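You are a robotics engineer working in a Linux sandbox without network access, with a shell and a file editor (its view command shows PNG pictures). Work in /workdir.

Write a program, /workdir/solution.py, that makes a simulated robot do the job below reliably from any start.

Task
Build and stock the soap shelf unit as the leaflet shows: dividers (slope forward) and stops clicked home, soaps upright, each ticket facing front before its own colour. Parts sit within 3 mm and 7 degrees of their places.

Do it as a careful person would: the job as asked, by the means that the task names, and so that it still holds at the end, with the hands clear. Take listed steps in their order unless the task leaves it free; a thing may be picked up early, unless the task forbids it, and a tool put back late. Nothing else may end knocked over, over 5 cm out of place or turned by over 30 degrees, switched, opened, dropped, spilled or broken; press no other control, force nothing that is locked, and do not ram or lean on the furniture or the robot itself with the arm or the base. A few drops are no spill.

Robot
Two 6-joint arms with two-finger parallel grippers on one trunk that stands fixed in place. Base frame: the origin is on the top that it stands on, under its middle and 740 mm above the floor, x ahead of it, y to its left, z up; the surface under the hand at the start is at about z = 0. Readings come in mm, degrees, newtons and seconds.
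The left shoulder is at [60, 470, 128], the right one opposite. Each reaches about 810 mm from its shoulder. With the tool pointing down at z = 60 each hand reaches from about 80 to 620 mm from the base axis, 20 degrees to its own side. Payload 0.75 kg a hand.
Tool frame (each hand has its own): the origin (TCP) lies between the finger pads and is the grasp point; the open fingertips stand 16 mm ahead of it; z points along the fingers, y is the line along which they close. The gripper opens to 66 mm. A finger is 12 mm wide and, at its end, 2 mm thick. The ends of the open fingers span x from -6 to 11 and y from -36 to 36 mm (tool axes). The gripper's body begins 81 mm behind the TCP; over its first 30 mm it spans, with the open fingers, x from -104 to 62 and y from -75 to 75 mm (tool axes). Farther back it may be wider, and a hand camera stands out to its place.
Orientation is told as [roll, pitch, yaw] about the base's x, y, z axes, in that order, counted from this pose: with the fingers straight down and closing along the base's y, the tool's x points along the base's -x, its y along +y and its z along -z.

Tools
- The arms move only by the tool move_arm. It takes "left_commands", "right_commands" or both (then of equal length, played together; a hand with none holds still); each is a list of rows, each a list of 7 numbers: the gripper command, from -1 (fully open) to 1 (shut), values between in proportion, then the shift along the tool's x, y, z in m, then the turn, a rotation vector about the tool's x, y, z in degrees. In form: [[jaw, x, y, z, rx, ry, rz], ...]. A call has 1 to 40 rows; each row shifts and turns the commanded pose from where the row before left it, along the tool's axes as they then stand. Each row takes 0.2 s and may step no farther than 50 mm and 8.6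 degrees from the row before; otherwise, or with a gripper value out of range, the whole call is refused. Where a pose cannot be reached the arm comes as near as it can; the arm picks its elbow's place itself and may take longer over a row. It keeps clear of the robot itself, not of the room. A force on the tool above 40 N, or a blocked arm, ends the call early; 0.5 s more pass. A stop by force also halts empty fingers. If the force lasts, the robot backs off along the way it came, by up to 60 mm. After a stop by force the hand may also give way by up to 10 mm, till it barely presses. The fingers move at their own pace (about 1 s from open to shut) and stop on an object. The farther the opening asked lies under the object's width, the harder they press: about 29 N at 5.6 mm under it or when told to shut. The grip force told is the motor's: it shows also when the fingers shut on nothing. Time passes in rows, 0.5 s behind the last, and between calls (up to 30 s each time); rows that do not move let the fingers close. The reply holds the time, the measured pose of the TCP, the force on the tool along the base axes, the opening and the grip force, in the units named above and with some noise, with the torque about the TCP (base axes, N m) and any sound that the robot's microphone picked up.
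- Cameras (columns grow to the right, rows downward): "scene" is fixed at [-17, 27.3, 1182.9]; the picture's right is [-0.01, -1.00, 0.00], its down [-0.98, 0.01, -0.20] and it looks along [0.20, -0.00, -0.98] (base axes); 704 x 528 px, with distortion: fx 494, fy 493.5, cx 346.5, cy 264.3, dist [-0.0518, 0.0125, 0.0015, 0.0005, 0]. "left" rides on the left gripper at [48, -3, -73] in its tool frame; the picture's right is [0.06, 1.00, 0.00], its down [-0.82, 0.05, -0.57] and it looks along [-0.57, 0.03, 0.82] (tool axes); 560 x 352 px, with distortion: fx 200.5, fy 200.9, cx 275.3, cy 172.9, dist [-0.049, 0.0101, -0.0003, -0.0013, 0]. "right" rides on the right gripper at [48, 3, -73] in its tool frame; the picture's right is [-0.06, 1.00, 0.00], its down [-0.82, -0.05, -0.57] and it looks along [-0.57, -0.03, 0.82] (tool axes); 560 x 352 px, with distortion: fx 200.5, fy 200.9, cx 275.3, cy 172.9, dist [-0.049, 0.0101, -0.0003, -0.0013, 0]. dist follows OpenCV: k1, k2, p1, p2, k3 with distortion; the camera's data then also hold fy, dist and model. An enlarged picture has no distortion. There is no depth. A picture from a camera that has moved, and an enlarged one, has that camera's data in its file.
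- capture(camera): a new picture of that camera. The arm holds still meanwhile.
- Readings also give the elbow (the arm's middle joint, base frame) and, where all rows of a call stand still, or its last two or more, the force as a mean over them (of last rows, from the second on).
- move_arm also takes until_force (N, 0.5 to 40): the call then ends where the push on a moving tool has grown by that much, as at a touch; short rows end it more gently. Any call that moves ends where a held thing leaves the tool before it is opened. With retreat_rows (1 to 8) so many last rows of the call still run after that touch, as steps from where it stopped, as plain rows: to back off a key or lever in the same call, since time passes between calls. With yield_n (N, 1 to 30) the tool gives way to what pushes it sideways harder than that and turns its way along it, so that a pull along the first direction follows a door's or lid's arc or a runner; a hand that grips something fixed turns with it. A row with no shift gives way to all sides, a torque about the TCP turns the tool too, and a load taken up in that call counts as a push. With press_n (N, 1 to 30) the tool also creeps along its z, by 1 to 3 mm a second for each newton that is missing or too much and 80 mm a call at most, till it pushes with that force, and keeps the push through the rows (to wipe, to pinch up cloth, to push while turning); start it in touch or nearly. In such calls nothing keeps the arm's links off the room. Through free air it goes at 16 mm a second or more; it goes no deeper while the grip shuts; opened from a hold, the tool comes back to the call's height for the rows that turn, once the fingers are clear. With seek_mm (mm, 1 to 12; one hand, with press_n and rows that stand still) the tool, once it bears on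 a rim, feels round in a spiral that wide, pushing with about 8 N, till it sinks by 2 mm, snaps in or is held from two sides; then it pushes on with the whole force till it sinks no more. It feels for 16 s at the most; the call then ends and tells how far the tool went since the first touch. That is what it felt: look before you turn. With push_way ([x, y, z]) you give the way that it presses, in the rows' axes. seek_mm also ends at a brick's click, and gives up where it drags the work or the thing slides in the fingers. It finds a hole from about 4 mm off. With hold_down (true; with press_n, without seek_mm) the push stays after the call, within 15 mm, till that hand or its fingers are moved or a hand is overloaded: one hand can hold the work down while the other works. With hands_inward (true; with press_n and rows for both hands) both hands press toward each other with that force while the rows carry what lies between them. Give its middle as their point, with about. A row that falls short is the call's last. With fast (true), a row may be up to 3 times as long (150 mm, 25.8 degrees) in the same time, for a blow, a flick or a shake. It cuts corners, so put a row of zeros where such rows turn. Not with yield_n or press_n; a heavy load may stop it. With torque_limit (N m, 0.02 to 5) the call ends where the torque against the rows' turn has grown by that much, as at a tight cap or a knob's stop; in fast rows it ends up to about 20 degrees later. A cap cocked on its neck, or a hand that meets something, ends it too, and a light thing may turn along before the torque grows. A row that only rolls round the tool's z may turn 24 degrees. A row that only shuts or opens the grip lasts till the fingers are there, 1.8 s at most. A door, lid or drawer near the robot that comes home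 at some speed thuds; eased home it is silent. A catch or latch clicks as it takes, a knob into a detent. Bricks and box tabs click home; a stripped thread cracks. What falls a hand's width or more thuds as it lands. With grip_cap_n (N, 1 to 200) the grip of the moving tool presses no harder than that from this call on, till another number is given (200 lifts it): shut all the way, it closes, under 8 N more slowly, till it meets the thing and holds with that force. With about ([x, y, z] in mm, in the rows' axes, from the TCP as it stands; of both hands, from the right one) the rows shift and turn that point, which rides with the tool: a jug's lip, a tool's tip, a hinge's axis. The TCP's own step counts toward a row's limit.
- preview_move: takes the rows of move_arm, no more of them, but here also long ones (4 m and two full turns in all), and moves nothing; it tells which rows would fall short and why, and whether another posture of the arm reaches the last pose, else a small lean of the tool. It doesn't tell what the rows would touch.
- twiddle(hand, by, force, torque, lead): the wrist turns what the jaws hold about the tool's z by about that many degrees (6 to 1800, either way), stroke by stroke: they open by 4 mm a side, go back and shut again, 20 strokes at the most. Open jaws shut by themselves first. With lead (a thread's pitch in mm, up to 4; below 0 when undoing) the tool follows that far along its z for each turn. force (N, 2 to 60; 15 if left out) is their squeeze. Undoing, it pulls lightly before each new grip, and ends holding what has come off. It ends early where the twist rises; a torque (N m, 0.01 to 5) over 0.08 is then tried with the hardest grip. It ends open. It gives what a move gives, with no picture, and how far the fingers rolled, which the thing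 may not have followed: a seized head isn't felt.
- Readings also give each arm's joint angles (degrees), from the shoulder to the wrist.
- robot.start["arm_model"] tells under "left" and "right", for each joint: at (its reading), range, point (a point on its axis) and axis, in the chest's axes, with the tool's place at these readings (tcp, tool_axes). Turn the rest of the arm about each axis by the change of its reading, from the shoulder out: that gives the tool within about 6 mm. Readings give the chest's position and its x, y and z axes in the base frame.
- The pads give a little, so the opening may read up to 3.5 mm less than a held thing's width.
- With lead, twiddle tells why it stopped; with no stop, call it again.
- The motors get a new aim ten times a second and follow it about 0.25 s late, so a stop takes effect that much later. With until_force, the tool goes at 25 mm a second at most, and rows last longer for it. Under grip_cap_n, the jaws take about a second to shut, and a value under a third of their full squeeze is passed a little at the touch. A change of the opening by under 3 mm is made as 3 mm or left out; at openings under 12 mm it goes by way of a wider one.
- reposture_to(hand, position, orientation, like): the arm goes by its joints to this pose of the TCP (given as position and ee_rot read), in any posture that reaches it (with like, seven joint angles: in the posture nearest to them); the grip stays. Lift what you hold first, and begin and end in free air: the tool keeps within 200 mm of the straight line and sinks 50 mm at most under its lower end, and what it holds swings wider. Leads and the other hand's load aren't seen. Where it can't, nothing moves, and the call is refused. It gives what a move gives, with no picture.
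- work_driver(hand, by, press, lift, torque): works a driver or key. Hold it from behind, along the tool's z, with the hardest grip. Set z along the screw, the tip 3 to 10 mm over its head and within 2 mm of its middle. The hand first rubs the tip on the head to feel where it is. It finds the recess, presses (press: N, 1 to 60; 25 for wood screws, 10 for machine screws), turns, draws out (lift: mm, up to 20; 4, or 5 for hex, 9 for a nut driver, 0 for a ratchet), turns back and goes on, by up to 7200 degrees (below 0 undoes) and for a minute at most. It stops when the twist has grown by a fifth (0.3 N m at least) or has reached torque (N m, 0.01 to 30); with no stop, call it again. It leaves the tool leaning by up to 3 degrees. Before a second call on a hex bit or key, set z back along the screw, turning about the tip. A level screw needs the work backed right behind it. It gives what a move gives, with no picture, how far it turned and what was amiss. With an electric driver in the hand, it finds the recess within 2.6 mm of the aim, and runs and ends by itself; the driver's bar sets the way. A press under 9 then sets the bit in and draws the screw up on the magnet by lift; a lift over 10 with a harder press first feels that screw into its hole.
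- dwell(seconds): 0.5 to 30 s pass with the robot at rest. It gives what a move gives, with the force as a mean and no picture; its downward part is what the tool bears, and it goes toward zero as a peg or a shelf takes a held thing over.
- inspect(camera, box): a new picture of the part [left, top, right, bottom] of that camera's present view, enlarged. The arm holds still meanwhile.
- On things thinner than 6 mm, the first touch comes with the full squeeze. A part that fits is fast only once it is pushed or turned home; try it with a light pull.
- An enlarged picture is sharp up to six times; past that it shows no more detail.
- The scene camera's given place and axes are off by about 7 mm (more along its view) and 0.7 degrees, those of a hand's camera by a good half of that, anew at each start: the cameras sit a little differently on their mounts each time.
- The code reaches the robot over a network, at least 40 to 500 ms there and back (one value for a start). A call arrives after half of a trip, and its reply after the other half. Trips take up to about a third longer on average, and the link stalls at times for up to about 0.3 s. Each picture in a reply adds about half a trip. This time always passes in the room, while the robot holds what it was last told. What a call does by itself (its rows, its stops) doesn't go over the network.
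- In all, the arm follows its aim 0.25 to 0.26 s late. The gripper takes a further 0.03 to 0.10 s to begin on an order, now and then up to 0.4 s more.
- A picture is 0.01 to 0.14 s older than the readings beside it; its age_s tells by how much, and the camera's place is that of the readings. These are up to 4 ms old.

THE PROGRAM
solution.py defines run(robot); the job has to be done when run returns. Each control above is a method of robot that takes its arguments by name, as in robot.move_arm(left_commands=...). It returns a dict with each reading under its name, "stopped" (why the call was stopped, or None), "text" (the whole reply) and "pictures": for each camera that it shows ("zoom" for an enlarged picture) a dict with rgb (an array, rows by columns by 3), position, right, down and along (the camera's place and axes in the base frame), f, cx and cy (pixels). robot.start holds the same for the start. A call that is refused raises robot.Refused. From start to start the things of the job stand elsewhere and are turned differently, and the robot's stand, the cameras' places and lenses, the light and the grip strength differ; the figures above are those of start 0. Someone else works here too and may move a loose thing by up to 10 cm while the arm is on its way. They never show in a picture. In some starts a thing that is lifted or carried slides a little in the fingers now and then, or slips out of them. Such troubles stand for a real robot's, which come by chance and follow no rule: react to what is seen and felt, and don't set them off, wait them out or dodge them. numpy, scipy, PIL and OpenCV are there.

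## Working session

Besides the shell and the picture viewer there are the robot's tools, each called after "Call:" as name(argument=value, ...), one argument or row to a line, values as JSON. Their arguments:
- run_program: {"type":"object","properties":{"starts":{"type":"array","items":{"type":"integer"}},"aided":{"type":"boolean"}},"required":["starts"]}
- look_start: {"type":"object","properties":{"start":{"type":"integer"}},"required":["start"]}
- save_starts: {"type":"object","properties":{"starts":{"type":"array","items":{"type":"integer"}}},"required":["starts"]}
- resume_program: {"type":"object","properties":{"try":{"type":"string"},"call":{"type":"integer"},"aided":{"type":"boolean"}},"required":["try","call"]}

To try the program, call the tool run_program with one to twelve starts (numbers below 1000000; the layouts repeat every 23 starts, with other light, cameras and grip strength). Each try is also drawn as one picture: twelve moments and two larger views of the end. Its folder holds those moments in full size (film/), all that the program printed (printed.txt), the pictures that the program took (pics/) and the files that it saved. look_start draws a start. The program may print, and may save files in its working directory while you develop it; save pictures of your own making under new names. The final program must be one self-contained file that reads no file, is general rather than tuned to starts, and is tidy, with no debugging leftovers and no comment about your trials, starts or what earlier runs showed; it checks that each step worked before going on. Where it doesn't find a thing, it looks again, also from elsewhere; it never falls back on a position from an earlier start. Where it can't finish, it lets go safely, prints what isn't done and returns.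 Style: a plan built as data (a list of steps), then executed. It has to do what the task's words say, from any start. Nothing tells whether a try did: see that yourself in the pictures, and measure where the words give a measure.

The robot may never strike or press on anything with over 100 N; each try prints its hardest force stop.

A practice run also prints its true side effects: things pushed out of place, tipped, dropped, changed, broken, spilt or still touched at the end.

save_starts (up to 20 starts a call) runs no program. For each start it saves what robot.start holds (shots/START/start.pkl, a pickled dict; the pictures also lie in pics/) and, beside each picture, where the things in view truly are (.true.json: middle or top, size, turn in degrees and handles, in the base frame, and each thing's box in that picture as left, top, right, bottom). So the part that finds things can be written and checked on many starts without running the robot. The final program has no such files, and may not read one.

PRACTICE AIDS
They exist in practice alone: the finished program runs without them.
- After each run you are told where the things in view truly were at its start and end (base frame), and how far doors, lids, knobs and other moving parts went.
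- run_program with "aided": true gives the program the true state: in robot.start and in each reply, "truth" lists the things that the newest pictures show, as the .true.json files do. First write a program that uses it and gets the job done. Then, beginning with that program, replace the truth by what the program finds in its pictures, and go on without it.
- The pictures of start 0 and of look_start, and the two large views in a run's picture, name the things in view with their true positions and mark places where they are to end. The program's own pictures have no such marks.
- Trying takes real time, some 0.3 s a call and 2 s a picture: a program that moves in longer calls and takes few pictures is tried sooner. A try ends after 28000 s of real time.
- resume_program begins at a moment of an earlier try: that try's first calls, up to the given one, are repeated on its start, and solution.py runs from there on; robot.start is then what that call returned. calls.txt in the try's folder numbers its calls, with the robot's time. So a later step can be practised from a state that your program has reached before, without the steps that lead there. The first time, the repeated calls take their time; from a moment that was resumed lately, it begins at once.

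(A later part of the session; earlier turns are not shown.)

View /tmp/ends.png

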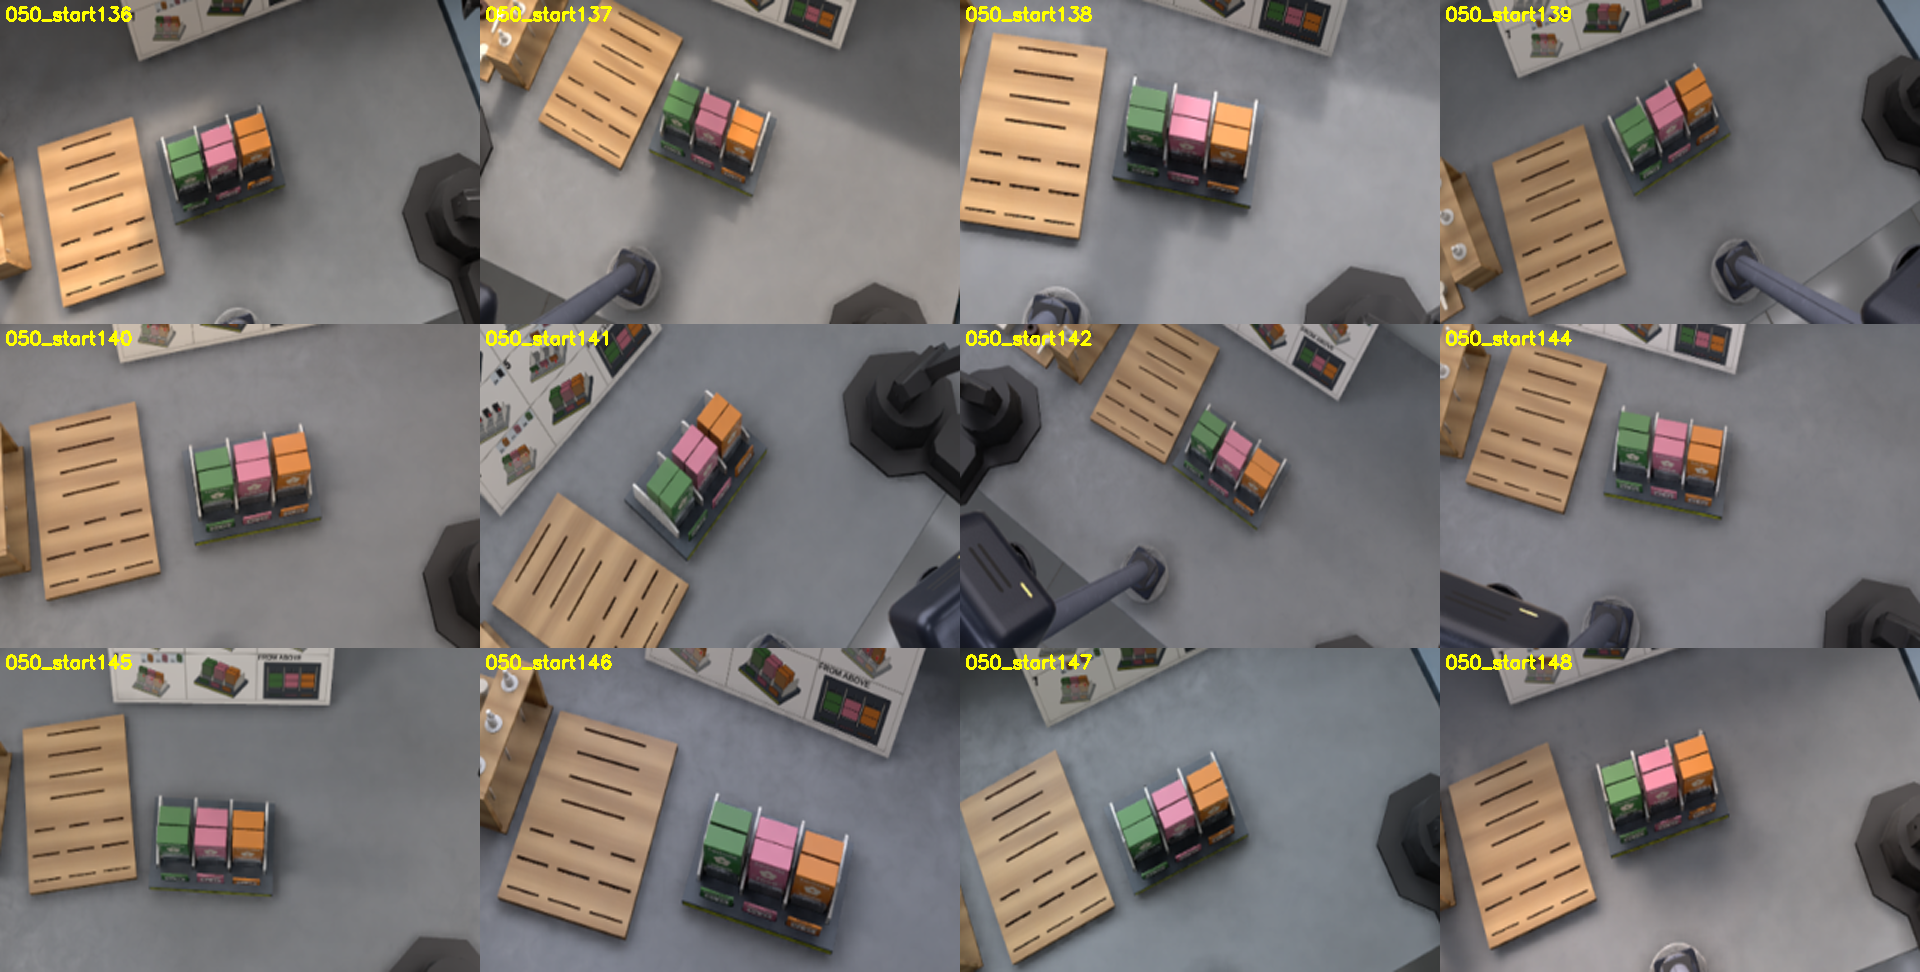

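```bash
cd /workdir && awk '$1>=225 && $1<=330' runs/050_start142/log.txt | cut -c1-200
```

```text
 225   352   travel [-0.7  1.  -1.2  0.  -0.1 -0.3]
 226   352   fit right base [ 0.4 -0.3 -0.1 -0.1 -0.1 -0.2] 555 0.55
 227   354   go [0.8 0.7 0.8 0.1 0.1 0.2]
 228   354   fit right base [ 0.3  0.1 -0.5  0.1 -0.1  0. ] 587 0.62
 231   357   settle 3 [0.7 1.7 0.6 0.1 0.2 0.2] -> [-0.1 -1.4  1.2 -0.4  0.4 -0.1]
 232   359   go [ 0.1 -0.3  0.   0.  -0.2 -0.2]
 233   360   !! None snap []
 233   360   push 5 [ 0.6  0.2  1.4  0.   0.  -0.1] [ 2.2  3.6 11.5]
 234   360   seat True (0, 0) 1.20
 235   362   jaw 13 12.70 0.00 [ 0.1 -0.9  0.   0.1  0.  -0.1]
 236   364   go [ 0.3  0.8  2.4 -0.1  0.  -0.1]
 236   364   put [0. 0. 0. 0. 0. 0.]
 236   364 STEP END orange lane's front stop
 236   364 STEP pink lane's front stop
 237   364 soaps [('g', 140, -48, 18), ('g', 234, -231, 144), ('p', 393, -230, 117), ('p', 42, -215, 141), ('o', 418, -134, 71), ('o', 181, -372, 53)]
 237   364 HOP left rack [40.  0.] -> base [-28.   0.] 4/14/5 yaw -90 4.60
 239   376   travel [0.2 1.5 0.8 0.2 0.2 0.2]
 240   376   fit left rack [ 0.1 -0.3 -0.1  0.1  0.   0. ] 473 0.95
 241   378   go [0.6 0.4 0.2 0.  0.2 0.2]
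 242   378   fit left rack [ 0.   0.2 -0.3  0.1  0.   0. ] 441 0.98
 242   378   settle 0 [ 1.   0.6  0.3 -0.1  0.2  0.2] -> [ 1.   0.6  0.3 -0.1  0.2  0.2]
 243   380   go [0.8 0.  0.  0.  0.1 0.1]
 244   380   fit left rack [ 0.1  0.2 -0.2  0.   0.   0. ] 323 0.97
 245   381   settle 1 [ 1.2  0.2  0.6 -0.3  0.1  0. ] -> [-0.4 -0.3  0.5 -0.4  0.4  0. ]
 248   384   jaw 0 2.90 32.90 [-0.4  0.3 -0.2 -0.1 -0.1  0. ]
 249   385   go [ 0.6 -0.4  1.7 -0.3 -0.3  0.2]
 249   385   held [ 0.   0.   0.3 -0.3  0.   0. ]
 250   391   travel [ 1.2 -0.6  1.   0.   0.2  0.2]
 251   391   fit left base [-0.4  1.7  0.5  0.2 -0.1  0.1] 449 0.53
 252   393   go [ 1.2  1.3 -1.6  0.   0.   0.2]
 253   393   fit left base [ 0.4  0.7 -0.4  0.  -0.1  0. ] 448 0.52
 254   394   settle 1 [ 1.9  0.9 -1.9 -0.3  0.1  0. ] -> [-0.3  0.6 -2.  -0.3  0.8  0.1]
 255   396   go [ 0.4  0.6 -0.3  0.1  0.3  0. ]
 256   397   push 5 [0.7 0.3 1.8 0.1 0.2 0. ] [ 3.3 -7.4 11.2]
 257   397   fit left base [ 0.3  0.2 -1.   0.1 -0.1  0. ] 393 0.59
 257   397   height 1.05 -> 0.45
 258   399   push 12 [-0.2  0.6 -0.2  0.  -0.1  0.1] [ 0.3  0.9 17.3]
 259   400   push 18 [0.  0.1 0.1 0.  0.  0. ] [ 2.2 -2.8 24.1]
 260   401   push 24 [ 0.1  0.   0.1  0.  -0.1 -0.1] [  6.6 -14.9  31.6]
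 261   402   push 29 [ 0.1 -0.2  0.4  0.   0.   0. ] [  4.8 -13.7  33.3]
 262   403   push 34 [0.1 0.1 0.4 0.  0.  0. ] [ 3.1 -7.9 33.9]
 263   404   seat False (0, 0) -0.28
 264   405   go [ 2.2 -5.1 13.  -1.4 -0.4  0.1]
 265   407   !! None pop []
 265   407   go [ 1.6 -0.2  3.6 -0.1 -0.2  0.1]
 268   413   fit left base [-1.1  0.9 -0.8 -0.4  0.1  0.1] 76 0.05
 268   413 TROUBLE find_across the base is not where it was
 268   413 RECOVER
 269   415   jaw 0 2.90 33.20 [ 0.1  0.6 -0.5  0.  -0.1  0.1]
 273   428   fit scene base [-7.3  6.   1.2 -0.2  0.3  0.4] 1831 0.71
 275   428   fit scene rack [-0.1  0.  -0.2  0.  -0.1 -0.1] 1362 1.00
 277   428 soaps [('g', 140, -48, 18), ('g', 234, -231, 144), ('p', 393, -230, 117), ('p', 42, -215, 141), ('o', 418, -134, 71), ('o', 181, -372, 53)]
 277   428 ONWARD left -> base [-28.   0.]
 278   439   travel [ 0.7  1.2 -1.   0.2  0.   0.1]
 279   439   fit left base [-0.1  1.   0.1  0.1 -0.1  0.2] 466 0.54
 280   442   go [-0.1 -0.3 -1.2 -0.1  0.   0.2]
 281   442   fit left base [-0.1  0.3 -0.2  0.  -0.1 -0.1] 432 0.52
 281   442   settle 0 [ 0.4 -0.1 -1.2 -0.3  0.1  0. ] -> [ 0.4 -0.1 -1.2 -0.3  0.1  0. ]
 282   444   !! None snap []
 282   444   go [-0.5 -0.3 -1.9 -0.2  0.1  0. ]
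 283   445   push 5 [-0.1  0.   0.2  0.  -0.2  0. ] [ 3.4 -7.2 13.1]
 284   446   seat True (0, 0) 4.31
 285   447   jaw 13 12.70 0.10 [-0.1  0.   0.   0.   0.   0. ]
 286   449   go [ 0.4  0.8  2.2 -0.3 -0.1 -0.2]
 286   449   put [0. 0. 0. 0. 0. 0.]
 286   449 STEP END pink lane's front stop
 286   449 STEP green lane's front stop
 287   449 soaps [('g', 140, -48, 18), ('g', 234, -231, 144), ('p', 393, -230, 117), ('p', 42, -215, 141), ('o', 418, -134, 71), ('o', 181, -372, 53)]
 287   449 HOP left rack [40. 64.] -> base [-28.  64.] 4/14/-0 yaw -90 3.53
 288   455   travel [-1.2  0.   0.  -0.1  0.   0.2]
 289   455   fit left rack [ 0.  -0.3  0.1  0.   0.1  0.2] 554 0.96
 290   457   go [-1.2  0.2 -0.4 -0.2  0.1 -0.1]
 291   457   fit left rack [ 0.4 -0.2 -0.2  0.   0.1  0.1] 511 0.96
 291   457   settle 0 [-0.7  0.3 -0.3 -0.3  0.1 -0.1] -> [-0.7  0.3 -0.3 -0.3  0.1 -0.1]
 292   459   go [-0.9  0.6 -0.7 -0.1  0.1  0. ]
 293   459   fit left rack [ 0.2  0.  -0.4  0.   0.   0.1] 441 0.96
 293   459   settle 0 [-0.6  0.7 -0.3 -0.3  0.  -0.1] -> [-0.6  0.7 -0.3 -0.3  0.  -0.1]
 296   462   jaw 0 2.90 32.80 [-0.3  0.  -0.2  0.1  0.  -0.1]
 297   464   go [ 0.7 -0.6  0.3 -0.1 -0.2  0.1]
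 297   464   held [ 0.   1.  -0.6 -0.1  0.   0. ]
 298   469   travel [ 0.4  1.1  0.2  0.1  0.  -0.2]
 299   469   fit left base [-0.3  0.4 -0.1  0.2  0.   0. ] 529 0.53
 300   471   go [ 0.8  0.6 -0.8  0.   0.  -0.2]
 301   471   fit left base [ 0.2  0.  -0.1  0.  -0.1  0. ] 555 0.57
 301   471   settle 0 [ 1.   0.3 -0.7 -0.2 -0.1 -0.3] -> [ 1.   0.3 -0.7 -0.2 -0.1 -0.3]
 302   473   go [ 0.1 -0.3 -0.5  0.   0.  -0.2]
 303   474   push 5 [-0.2  0.1  2.1  0.  -0.1  0. ] [ 3.8 -8.9  8.4]
 304   474   fit left base [ 0.  -0.4 -0.2  0.   0.   0. ] 548 0.61
 304   474   height 0.91 -> 0.56
 305   476   !! None snap []
 305   476   push 12 [ 0.   1.   0.7 -0.2 -0.1  0.1] [ 2.3 -5.1 18.5]
 306   477   seat True (0, 0) -0.06
 307   478   jaw 13 12.70 0.10 [-0.1 -0.2 -0.1  0.1  0.   0. ]
 308   480   go [ 0.8 -0.4  2.6  0.   0.  -0.2]
 308   480   put [0. 0. 0. 0. 0. 0.]
 308   480 STEP END green lane's front stop
 308   480 STEP orange lane's back stop
 309   480 soaps [('g', 140, -48, 18), ('g', 234, -231, 144), ('p', 393, -230, 117), ('p', 42, -215, 141), ('o', 418, -134, 71), ('o', 181, -372, 53)]
 309   480 HOP right rack [ 80. -64.] -> base [ 33.2 -64. ] 4/14/24 yaw 90 3.46
 311   494   travel [ 1.9 -0.4 -1.8 -0.2 -0.1 -0.4]
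 312   494   fit right rack [-0.6 -0.6  0.   0.   0.  -0.1] 569 0.75
 313   496   go [ 0.9  0.4  2.7  0.3 -0.1 -0.3]
 314   496   fit right rack [-0.2 -0.1 -0.9 -0.1  0.1  0. ] 602 0.77
 316   499   settle 2 [ 0.6  1.3  3.1  0.3  0.  -0.3] -> [0.2 0.2 2.8 0.3 0.2 0. ]
 317   500   go [ 0.6 -0.7 -1.2 -0.3  0.1  0.2]
 318   500   fit right rack [ 0.   0.2 -0.2  0.   0.   0. ] 533 0.81
 318   500   settle 0 [ 0.5  0.4  0.3 -0.2  0.2  0.2] -> [ 0.5  0.4  0.3 -0.2  0.2  0.2]
 322   505   settle 3 [ 0.6 -0.3  2.7 -0.1  0.1  0.3] -> [ 0.1 -1.2 -0.3 -0.3  0.4  0.1]
 325   508   jaw 0 3.20 33.00 [ 0.3 -0.5  0.   0.  -0.1  0.1]
 326   510   go [ 0.7  0.4  2.8  0.1 -0.1 -0.1]
 326   510   held [ 0.  -1.3  0.6 -0.3  0.   0. ]
 327   515   travel [-0.8 -1.6 -1.  -0.3 -0.2 -0.2]
 328   515   fit right base [-0.5 -0.4 -0.9  0.   0.1  0. ] 885 0.77
 329   518   go [ 0.3 -0.7 -1.6 -0.1  0.1 -0.1]
 330   518   fit right base [ 0.6 -0.1 -0.3  0.   0.   0. ] 594 0.66
 330   518   settle 0 [ 0.6 -0.2 -0.2 -0.1  0.1 -0.1] -> [ 0.6 -0.2 -0.2 -0.1  0.1 -0.1]
```

```bash
cd /workdir && cat src/j_handling.py
```

```text
# ---------------------------------------------------------------- taking and putting

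IN_SLOT = (0.5, 1.0, 1.5)


def squared(held, width_axis):
    """A held part's frame in the tool, with the faces that the fingers press on set true between them."""
    across = held[:3, width_axis] * np.sign(held[1, width_axis])
    true = twist(np.r_[0, 0, 0, np.degrees(np.cross(across, (0, 1, 0)))])
    held = frame(PINCH) @ true @ frame(-PINCH) @ held
    return shifted(held, (0, -held[1, 3], 0))


class Handler:
    """Moves the hands about and picks parts up, looking before each grip."""

    VIEWS = ((0, 70, 140, -80, 10), (-20, 80, 125, 0, 0), (-30, 70, 125, -45, 20))
    LOOKOUTS = (("right", 130, -60), ("right", 130, -280), ("right", 300, -400), ("right", 300, -170),
                ("left", 290, 40), ("left", 110, 170))
    AT_GRIP = (0.9, 0.9, 1.6, 1.3, 1.3, 0.8)

    def __init__(self, room, planner):
        self.room, self.planner = room, planner

    def park(self):
        for arm in self.room.arms.values():
            arm.park()

    def travel(self, arm, goal):
        for other in self.room.arms.values():
            if other is not arm or not arm.aim_known:
                other.park()
        arm.follow(self.planner.route(arm, goal))

    def cameras(self):
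        """Cameras to search with in turn: the scene camera over the clear bench, then a hand's from each lookout."""
        self.park()
        yield "scene"
        for side, x, y in self.LOOKOUTS:
            self.travel(self.room.arms[side], tool_at((x, y, 230)))
            yield from (side, "scene")

    def calibrate(self, arm):
        """Learn how an arm and its camera truly stand from a few views of its fingers and the base."""
        fingers_found = False
        for number, (x, y, z, yaw, tilt) in enumerate(self.VIEWS):
            position = self.room.frame_of("base")[:3, 3] + (x, y * arm.outward, z)
            self.travel(arm, tool_at(position, yaw * arm.outward, tilt))
            fingers_found = fingers_found or self.room.find_fingers(arm.side)
            if number == 0:
                self.room.first_look(arm.side)
            else:
                self.room.look(arm.side, "base")
        if not fingers_found:
            raise Trouble(f"the {arm.side} hand's camera does not find its fingers")

    def locate(self, arm, part, doubt):
        """A resting part's frame as the hand's camera sees it; a soap may be off by some mm of doubt."""
        holder, picture = self.room.look(arm.side, part.holder)
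        if part.shape.kind != "soap":
            return holder @ part.pose
        fit = self.room.fit_resting(arm.side, picture, part, holder @ part.pose, doubt)
        if not self.room.shows(arm.side, picture, part, fit):
            self.room.lose(part)
            self.room.find_soaps(arm.side)
            raise Trouble("a soap is not where it was")
        part.pose = slid_on_level(part.pose, inverse(holder) @ fit.pose, part.shape.middle)
        return raised(holder @ part.pose, (fit.pose - holder @ part.pose)[2, 3])

    def seek(self, hop, haunts):
        """Look whether a lost part stands in one of the fixtures' places between which it was carried."""
        arm, part = self.room.arms[hop.side], hop.part
        for name, pose in haunts:
            if name in FIXTURES and not self.room.occupant(name, pose):
                part.holder, part.pose, part.home = name, pose, False
                self.travel(arm, raised(self.room.pose_of(part) @ hop.grip.tool, hop.grip.depth + 40))
                holder, picture = self.room.look(arm.side, name)
                slack = (4, 4, 4) if part.shape.kind == "soap" else IN_SLOT
                fit = self.room.fit_resting(arm.side, picture, part, holder @ pose, *slack)
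                if self.room.shows(arm.side, picture, part, fit):
                    part.pose = inverse(holder) @ fit.pose if part.shape.kind == "soap" else pose
                    self.room.parts.append(part)
                    return

    def lay_down(self, arm):
        """Lower a part that cannot be stood anywhere onto the table, as it hangs, and let go of it."""
        part, obstacles = arm.load, self.room.obstacles()
        corners = apply(self.room.pose_of(part), part.shape.solids[0].corners)
        lowest = np.r_[corners[:, :2].mean(0), corners[:, 2].min() - 1]
        tools = [shifted(arm.tool, np.r_[spot, 0] - lowest) for spot in self.planner.free_spots(part)]
        if not tools:
            raise Trouble("the table has no free spot")
        tool = min(tools, key=lambda tool: posture_cost(arm, tool, 40, False) + crowding_cost(obstacles, tool, WIDEST))
        self.travel(arm, raised(tool, 40))
        with contextlib.suppress(Trouble):
            arm.go(tool, step=5, free=False)
        arm.rest()
        arm.set_jaw(arm.width + 12)
        self.room.lose(part)
        arm.go(raised(arm.tool, 60), free=False)

    def drag(self, hop):
        """Draw a soap over the table under the fingertips. It may lag or turn, so it has to be found anew."""
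        arm, part, grip = self.room.arms[hop.side], hop.part, hop.grip
        arm.opening = grip.approach
        self.travel(arm, raised(part.pose @ grip.tool, 40))
        start = self.locate(arm, part, 6) @ grip.tool
        arm.go(raised(start, 8))
        arm.settle(raised(start, 8), (2, 2, 3, 3, 3, 3))
        self.room.lose(part)
        arm.stroke([start, shifted(start, (hop.goal - part.pose)[:3, 3])], grip.newtons)
        arm.go(raised(arm.tool, 50), free=False)

    def take(self, hop):
        arm, part, grip = self.room.arms[hop.side], hop.part, hop.grip
        above = grip.depth + 12
        arm.opening = grip.approach
        self.travel(arm, raised(self.room.pose_of(part) @ grip.tool, above + 16))
        tool = self.locate(arm, part, 6 if part.holder == "table" else 2) @ grip.tool
        arm.go(raised(tool, above))
        tool = self.locate(arm, part, 2.5) @ grip.tool
        arm.settle(raised(tool, above), (1.5, 1.5, 3, 1.5, 1.5, 1.5))
        arm.go(tool, step=8)
        pose = self.locate(arm, part, 1)
        arm.halt_at(pose @ grip.tool, self.AT_GRIP)
        if part.holder in FIXTURES:
            self.room.survey.loosen(part.holder, *((1.5, 0.5) if part.holder == "rack" else (0.3, 0.15)))
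        self.shut_on(arm, part, grip, pose)
        arm.go(raised(arm.tool, min(18, hop.place.way[0][1])), step=5, free=False)
        self.check_grip(arm)

    def shut_on(self, arm, part, grip, pose):
        """Grip a part that stands at a frame in the room."""
        before = arm.tool
        arm.set_jaw(0, grip_cap_n=grip.newtons)
        if not grip.holds(arm.width):
            self.room.lose(part)
            raise Trouble(f"the fingers missed a {part.shape.kind}")
        part.holder, part.home, arm.load, arm.grip = arm.side, False, part, grip
        part.pose = squared(inverse(between(before, arm.tool, 0.5)) @ pose, int(grip.width == part.shape.length))

    def check_grip(self, arm):
        """Make sure that the part is still held."""
        part = arm.load
        if not arm.grip.holds(arm.width):
            self.room.lose(part)
            raise Trouble(f"a {part.shape.kind} slipped out")

    def note_seat(self, arm, held):
        """Take note of how the part sits in the fingers. If it has swivelled far, the carry has to be planned anew."""
        arm.load.pose = held
        if np.linalg.norm(untwist(arm.grip.tool @ held)[3:]) > 10:
            arm.grip = replace(arm.grip, tool=inverse(held))
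            raise Trouble(f"a {arm.load.shape.kind} has swivelled in the fingers")

    def check_plate(self, arm, name):
        """See how a plate sits in the fingers. Their own camera sees it only on edge, so the other hand looks."""
        other = self.room.partner(arm)
        if (view := self.planner.side_view(other)) is not None:
            arm.rest()
            with other.visit(view):
                held = self.room.find_across(other.side, arm.load, name)
            arm.read(other.reply)
            self.note_seat(arm, held)


class Placing:
    """One go at standing a held part in a place."""

    PUSHES = (12, 18, 24, 29, 34)
    AT_GATE = (1.1, 1.1, 2.5, 1.0, 1.0, 0.7)
    AT_REST = (1.0, 0.8, 1.6, 1.5, 1.5, 1.5)

    def __init__(self, handler, hop, final):
        self.handler, self.room, self.link, self.final = handler, handler.room, handler.room.link, final
        self.arm, self.part, self.place = self.room.arms[hop.side], hop.part, hop.place
        self.goal, self.rest = hop.goal, hop.rest
        self.holder, self.offset = self.room.frame_of(hop.place.holder), (0, 0)

    def tool(self, x, z):
        """The tool's frame with the part at a point of its way."""
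        place = self.holder @ self.place.pose @ flat(*self.offset)
        return place @ frame((x, 0, z)) @ self.rest @ inverse(self.part.pose)

    def height(self):
        return -self.arm.miss(self.tool(0, 0))[2]

    def look(self):
        """Look at the place, and at how a soap sits in the fingers."""
        arm = self.arm
        self.handler.check_grip(arm)
        self.holder, picture = self.room.look(arm.side, self.place.holder)
        if self.part.shape.kind == "soap":
            self.handler.note_seat(arm, self.room.find_held(arm.side, picture))

    def feel_to(self, x, z):
        """Make a move that something may hold up."""
        with contextlib.suppress(Trouble):
            self.arm.go(self.tool(x, z), step=5, free=False)
        if not self.link.clicked:
            self.handler.check_grip(self.arm)

    def seat_plate(self):
        """Enter the slot; a plate that has to click is pushed, harder each time, until it does.
        The arm gives under load, so it takes a look to tell the slot from its rim."""
        arm, click = self.arm, self.final and self.part.shape.clicks
        self.feel_to(*self.place.way[-1])
        if self.height() > 3.5 or self.final:
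            arm.push(5)
        if not self.link.clicked:
            self.look()
        entered = self.height() < 5.5
        for newtons in self.PUSHES if click and entered else ():
            if self.link.clicked or self.height() < -4:
                break
            arm.push(newtons)
        arm.rest()
        return self.link.clicked or (entered and not click)

    def lower_soap(self):
        """Go down stage by stage, as long as nothing holds the soap up."""
        for x, z in self.place.way[2:]:
            self.feel_to(x, z)
            self.look()
            if self.height() > z + 4.5:
                return False
        self.offset = (0, 0)
        self.arm.halt_at(self.tool(*self.place.way[-1]), self.AT_REST, free=False)
        return self.height() < 6

    def lead_in(self):
        """Bring the part into its place. A plate that was held up may have shifted, so the other hand looks at it."""
        start, gate = self.place.way[:2]
        soap = self.part.shape.kind == "soap"
        if distance(self.arm.tool, self.tool(*start)) > 15:
            self.handler.travel(self.arm, self.tool(*start))
        self.link.clicked = False
        for offset in self.place.offsets:
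            self.look()
            self.offset = offset
            self.arm.go(self.tool(*start), self.tool(*gate))
            self.look()
            self.arm.settle(self.tool(*gate), self.AT_GATE)
            if self.lower_soap() if soap else self.seat_plate():
                return
            self.feel_to(*gate)
            self.arm.go(self.tool(*start))
            if not soap:
                self.handler.check_plate(self.arm, self.place.holder)
        raise Trouble(f"a {self.part.shape.kind} does not go into its place")

    def carry_out(self):
        """Stand the part in its place and let go. Unless it has clicked, see that it stays there."""
        arm, part = self.arm, self.part
        self.lead_in()
        arm.set_jaw(arm.grip.release)
        part.holder, part.pose, arm.load = self.place.holder, self.goal, None
        part.home = self.link.clicked or self.final
        if part.holder in FIXTURES:
            self.room.survey.loosen(part.holder, 0.3, 0.15)
        tool = arm.tool
        arm.go(raised(tool, 14), raised(tool, arm.grip.depth + 22), step=8, free=False)
        if part.shape.kind == "soap":
            self.handler.locate(arm, part, 2)
        elif part.home and not self.link.clicked:
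            holder, picture = self.room.look(arm.side, part.holder)
            part.home = self.room.fit_resting(arm.side, picture, part, holder @ part.pose, *IN_SLOT).share > 0.4
```

```bash
cd /workdir && sed -n 250,268p runs/050_start142/calls.txt | cut -c1-250; python3 - <<'E'
import pickle,numpy as np
L=pickle.load(open('runs/050_start142/log.pkl','rb'))
for i in range(250,267):
    n,k,c,s=L[i]
    print(i,n,{a:(b.shape if hasattr(b,'shape') else b) for a,b in k.items()},c.get('time'),c.get('heard'),c.get('stopped'),c.get('left_position'),c.get('left_ft_force'),c.get('left_gripper_width'))
E
cat src/g_arm.py
```

```text
250 390.6 s move_arm
251 390.8 s capture
252 393.2 s move_arm
253 393.4 s capture
254 394.5 s move_arm
255 396.1 s move_arm
256 397.2 s move_arm
257 397.3 s capture
258 398.6 s move_arm
259 399.6 s move_arm
260 400.6 s move_arm
261 401.7 s move_arm
262 402.7 s move_arm
263 403.7 s move_arm
264 405.4 s move_arm
265 407.4 s move_arm
266 408.3 s move_arm
267 413.3 s move_arm
268 413.5 s capture
250 move_arm {'left_commands': (23, 7)} 390.6 None None [252.5, -52.1, 99.1] [2.3, -4.9, 4.3] 2.9
251 capture {'camera': 'left'} None None None None None None
252 move_arm {'left_commands': (8, 7)} 393.2 None None [252.3, -52.4, 60.2] [1.3, -3.1, 4.8] 2.9
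253 capture {'camera': 'left'} None None None None None None
254 move_arm {'left_commands': (1, 7)} 394.5 None None [253.9, -51.7, 59.6] [4.5, -11.1, 1.2] 2.9
255 move_arm {'left_commands': (5, 7)} 396.1 None None [253.6, -51.4, 42.6] [1.0, -3.6, 4.3] 2.9
256 move_arm {'left_commands': (2, 7)} 397.2 None None [253.9, -50.9, 40.8] [3.3, -7.4, 11.2] 2.9
257 capture {'camera': 'left'} None None None None None None
258 move_arm {'left_commands': (2, 7)} 398.6 None None [254.2, -51.1, 39.7] [0.3, 0.9, 17.3] 2.9
259 move_arm {'left_commands': (2, 7)} 399.6 None None [254.3, -51.1, 39.6] [2.2, -2.8, 24.1] 2.9
260 move_arm {'left_commands': (2, 7)} 400.6 None None [254.3, -51.0, 39.5] [6.6, -14.9, 31.6] 2.9
261 move_arm {'left_commands': (2, 7)} 401.7 None None [254.1, -50.9, 39.1] [4.8, -13.7, 33.3] 2.9
262 move_arm {'left_commands': (2, 7)} 402.7 None None [254.2, -50.8, 38.7] [3.1, -7.9, 33.9] 2.9
263 move_arm {'left_commands': (2, 7)} 403.7 None None [254.0, -50.8, 38.8] [5.6, -13.5, 6.9] 2.9
264 move_arm {'left_commands': (5, 7)} 405.4 None None [252.1, -46.8, 44.0] [-6.0, 14.9, -20.0] 3.0
265 move_arm {'left_commands': (7, 7)} 407.4 pop None [252.5, -51.3, 95.5] [-1.4, 0.7, -6.2] 2.9
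266 move_arm {'left_commands': (1, 7)} 408.3 None None [252.8, -52.1, 96.0] [5.1, -14.1, 2.8] 2.9
# ---------------------------------------------------------------- moving one arm

WIDEST = 66.0
UP = np.array([0.0, 0.0, 1.0])


class Trouble(Exception):
    """Something did not come out as planned."""


class Link:
    """The robot's controls. A sound is told with whichever reply comes next, so every reply is listened to."""

    def __init__(self, robot):
        self.robot, self.clicked = robot, False

    def call(self, control, **arguments):
        try:
            reply = getattr(self.robot, control)(**arguments)
        except self.robot.Refused as refusal:
            raise Trouble(f"{control} was refused: {refusal}") from refusal
        heard = str(reply.get("heard", ""))
        self.clicked = "snap" in heard or (self.clicked and "pop" not in heard)
        return reply


def tool_at(position, yaw=0.0, tilt=0.0):
    """A tool frame pointing down; a tilt leans the wrist toward the hand camera's side."""
    return frame(position, turn(2, yaw) @ turn(1, -tilt) @ DOWN)


def raised(t, height):
    return shifted(t, height * UP)


class Arm:
    """One arm, led ahead of its wanted joint angles by as much as friction holds each joint back."""

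    # Each joint's lead in degrees: for its way, for its way times its load, for its load, and a constant.
    LEADS = np.array([[0.14, 0, 0, 0], [0.6, 0.05, -0.15, -0.25], [0.42, 0, -0.08, 0],
                      [0.15, 0, -0.55, 0], [0.2, 0.05, -0.5, 0], [0.23, 0, 0, 0]])
    LEAD_SPREAD = np.array([[0.03, 0, 0, 0.03], [0.12, 0.02, 0.03, 0.15], [0.07, 0.01, 0.03, 0.15],
                            [0.03, 0.05, 0.15, 0.04], [0.04, 0.08, 0.15, 0.05], [0.04, 0, 0, 0.04]])
    LEAD_DRIFT = np.array([0.02, 0.06, 0.06, 0.02, 0.04, 0.02])
    SCATTER = np.array([0.1, 0.17, 0.17, 0.12, 0.15, 0.15])
    STIFFNESS = np.array([0.75, 4.2, 5.8, 1.3, 1.3, 0.18])
    CHOICES = [np.flatnonzero([number >> joint & 1 for joint in range(6)]) for number in range(1, 64)]
    LONGEST = 598.0

    def __init__(self, link, survey, side):
        self.link, self.survey, self.side = link, survey, side
        self.shoulder = survey.shoulders[side]
        self.outward = 1 if side == "left" else -1
        self.parking = joints_for(self.shoulder, tool_at((300, 520 * self.outward, 260), 10 * self.outward))
        self.read(link.robot.start)
        self.aim, self.opening = self.q.copy(), WIDEST
        self.leads, self.lead_doubt = self.LEADS.copy(), np.array([np.diag(row ** 2) for row in self.LEAD_SPREAD])
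        self.load = self.grip = None
        self.parked = self.aim_known = False

    def read(self, reply):
        self.reply = reply
        self.width = reply[self.side + "_gripper_width"]
        self.q = joints_for(self.shoulder, tool_reading(reply, self.side))

    @property
    def tool(self):
        return self.survey.tool(self.side, self.q)

    @property
    def point(self):
        """The point of the tool that matters: the foot of what it holds, or else the pads."""
        return PINCH if self.load is None else self.load.pose[:3, 3]

    def bodies(self, q):
        """The hand and the forearm, in the room, when the joints read q."""
        q = self.survey.true_joints(self.side, q)
        tool, points, _ = chain(self.shoulder, q)
        return moved(tool, hand(self.width)) + [(FOREARM_BODY, frame(points[2], turn(2, q[0]) @ turn(1, q[1] + q[2])))]

    def span(self, tool):
        return np.linalg.norm(tool[:3, 3] - HAND * tool[:3, 2] - self.shoulder)

    def joints(self, tool):
        """Joint readings for a tool frame, leaned as far as the arm's length and the joints' ends ask."""
        pivot = frame(apply(tool, self.point))
        axis = unit(np.cross(pivot[:3, 3] - self.shoulder, UP))
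        low, high, leaned = 0.0, 70.0, tool
        for _ in range(12 if self.span(tool) > self.LONGEST else 0):
            lean = (low + high) / 2
            leaned = pivot @ twist(np.r_[0, 0, 0, lean * axis]) @ inverse(pivot) @ tool
            low, high = (lean, high) if self.span(leaned) > self.LONGEST else (low, lean)
        return np.clip(self.survey.joints(self.side, leaned), JOINT_LOW + 3, JOINT_HIGH - 3)

    def lead_terms(self, q, way):
        load, way = gravity_torques(self.shoulder, q), np.broadcast_to(way, 6)
        return np.stack([way, way * np.abs(load), load, np.ones(6)], 1)

    def led(self, q, way):
        """The command under which the joints arrive at q, each moving its way (-1 to 1)."""
        return q + np.sum(self.leads * self.lead_terms(q, way), 1)

    def learn_leads(self, q, way):
        """Improve the leads from how far the joints came to rest off q."""
        self.lead_doubt[:, 3, 3] += self.LEAD_DRIFT ** 2
        for joint, terms in enumerate(self.lead_terms(q, way)):
            if way[joint]:
                doubt = self.lead_doubt[joint]
                gain = doubt @ terms / (terms @ doubt @ terms + 0.2 ** 2)
                self.leads[joint] += gain * np.clip(q[joint] - self.q[joint], -0.7, 0.7)
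                doubt -= np.outer(gain, terms @ doubt)

    def line(self, tools, step, start=None):
        """Joint angles along the straight ways through some tool frames."""
        path, start = [], self.tool if start is None else start
        for tool in tools:
            count = int(np.linalg.norm(tool[:3, 3] - start[:3, 3]) / step) + 1
            path += [self.joints(between(start, tool, (i + 1) / count)) for i in range(count)]
            start = tool
        return path

    def rows(self, aims):
        """The rows that take the command through these joint angles."""
        rows, last = [], self.aim
        for aim in aims:
            for count in itertools.count(1):
                tools = [chain(self.shoulder, last + (aim - last) * i / count)[0] for i in range(count + 1)]
                steps = np.array([untwist(inverse(a) @ b) for a, b in zip(tools, tools[1:])])
                if np.linalg.norm(steps[:, :3], axis=1).max() < 40 and np.linalg.norm(steps[:, 3:], axis=1).max() < 8.4:
                    break
            jaw = 1 - 2 * self.opening / WIDEST
            rows += [[jaw, *(step[:3] / 1000).tolist(), *step[3:].tolist()] for step in steps]
            last = aim
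        return rows

    def command(self, aims, **options):
        """Send the command through these joint angles; False if the robot cut the move short."""
        rows, self.parked = self.rows(aims), False
        for first in range(0, len(rows), 40):
            try:
                self.read(self.link.call("move_arm", **{self.side + "_commands": rows[first:first + 40]}, **options))
            except Trouble:
                self.aim, self.aim_known = self.q.copy(), False
                raise
            if self.reply["stopped"] or "out of reach" in self.reply["text"]:
                self.aim, self.aim_known = self.q.copy(), False
                self.lead_doubt[:, 3, 3] += (5 * self.LEAD_DRIFT) ** 2
                return False
        self.aim = aims[-1]
        return True

    def follow(self, path, free=True):
        """Move through joint angles. In free air, learn the leads from where the joints come to rest."""
        aims, last, way = [], self.q, np.zeros(6)
        for q in path:
            moving = np.abs(q - last) > 0.02
            turned = np.where(moving, np.sign(q - last), way)
            if np.any((turned != way)[1:3]):
                aims.append(self.led(last, 0.8 * turned + 0.2 * way))
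            last, way = q, turned
            aims.append(self.led(q, way))
        if not self.command(aims + aims[-1:] * (2 if np.abs(last - self.q).max() > 12 else 0)):
            raise Trouble(f"the {self.side} arm was stopped: {self.reply['stopped'] or 'out of reach'}")
        if free:
            self.learn_leads(last, way)

    def go(self, *tools, step=10.0, free=True):
        self.follow(self.line(tools, step), free)

    def miss(self, tool):
        """Shift of the point and turn, in the robot's axes, still wanting to a tool frame."""
        now = self.tool
        turned = Rotation.from_matrix(tool[:3, :3] @ now[:3, :3].T).as_rotvec(degrees=True)
        return np.r_[apply(tool, self.point) - apply(now, self.point), turned]

    def slopes(self):
        """Shift of the point and turn of the tool for a degree of each joint."""
        tool, points, axes = chain(self.shoulder, self.survey.true_joints(self.side, self.q))
        return np.vstack([np.radians(np.cross(axes, apply(tool, self.point) - points)).T, axes.T])

    def correction(self, tool, slack):
        """The small move of as few joints as pays, toward a tool frame."""
        slopes, miss, best = self.slopes() / slack[:, None], self.miss(tool) / slack, (np.inf, None)
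        for joints in self.CHOICES:
            step = np.zeros(6)
            step[joints] = np.linalg.lstsq(slopes[:, joints], miss, rcond=None)[0]
            cost = np.sum((slopes @ step - miss) ** 2) + np.sum((slopes[:, joints] * self.SCATTER[joints]) ** 2)
            if cost < best[0]:
                best = (cost, step)
        return self.q + best[1]

    def settle(self, tool, slack, free=True):
        """Correct until the tool is at a frame, within a slack for each shift and turn that grows with each try."""
        slack = np.array(slack, float)
        for attempt in range(10):
            if np.all(np.abs(self.miss(tool)) < slack * (1 + 0.15 * attempt)):
                break
            self.follow([self.correction(tool, slack)], free)

    def bearing(self, newtons):
        """The joints' torques with which the point bears straight down."""
        return -newtons * np.degrees(self.slopes()[2]) / 1000

    def push(self, newtons):
        """Bear straight down on what the point rests on."""
        torques = self.bearing(newtons)
        self.command([self.led(self.q, np.clip(torques, -1, 1)) + torques / self.STIFFNESS] * 2)

    def stroke(self, tools, newtons):
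        """Go through some tool frames while bearing down."""
        self.follow(np.array(self.line(tools, 4)) + self.bearing(newtons) / self.STIFFNESS, free=False)

    def rest(self):
        """Take the lead out of the command, so that the arm stays where it is without pressing."""
        self.command([self.led(self.q, 0)])

    def halt_at(self, tool, slack, free=True):
        """Settle at a tool frame and rest there; anew if the joints creep as they come to rest."""
        for _ in range(3):
            self.settle(tool, slack, free)
            settled = self.tool
            self.rest()
            if distance(settled, self.tool) < 2.5:
                break

    def set_jaw(self, opening, **options):
        """Work the fingers until they stand still."""
        self.opening = float(np.clip(opening, 0, WIDEST))
        for _ in range(4):
            width = self.width
            self.command([self.aim] * 2, **options)
            if abs(self.width - width) < 0.4 or abs(self.width - opening) < 0.6:
                break

    def pin_aim(self):
        """Rows are steps from a command that is not told, so give the command once outright."""
        tool = chain(self.shoulder, self.aim)[0]
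        angles = Rotation.from_matrix(tool[:3, :3] @ DOWN).as_euler("xyz", degrees=True).tolist()
        with contextlib.suppress(Trouble):
            self.read(self.link.call("reposture_to", hand=self.side, position=tool[:3, 3].tolist(), orientation=angles))
            self.leads[:, 3] = self.LEADS[:, 3]
        self.aim_known = True

    def park(self):
        """Draw the hand up and in, then swing it out to its own side."""
        if not self.parked:
            lift = self.line([raised(self.tool, max(0.0, 150 - apply(self.tool, self.point)[2]))], 25)
            self.follow(lift + [np.r_[lift[-1][0], self.parking[1:5], lift[-1][5]], self.parking], self.aim_known)
            self.parked = True
        if not self.aim_known:
            self.pin_aim()

    @contextlib.contextmanager
    def visit(self, q):
        """Leave the parking place for a moment, and go back the same way."""
        self.follow([q])
        yield
        self.follow([self.parking])
        self.parked = True
```

```bash
cd /workdir && grep -l " pop " runs/*/log.txt; for f in runs/0{22,24,26,29,32,37,39,50}_*/log.txt; do grep -H -E "push 34" $f; done | wc -l;  for n in 5 12 18 24 29 34; do echo $n $(cat runs/0{22,24,26,29,32,37,39,50}_*/log.txt | grep -B1 "push $n " | grep -c snap) $(cat runs/0{22,24,26,29,32,37,39,50}_*/log.txt | grep -c "push $n "); done
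```

```text
runs/013_start2/log.txt
runs/013_start6/log.txt
runs/013_start9/log.txt
runs/015_start14/log.txt
runs/027_start63/log.txt
runs/037_start107/log.txt
runs/050_start142/log.txt
28
5 101 1690
12 470 866
18 300 396
24 60 96
29 7 36
34 2 28
```

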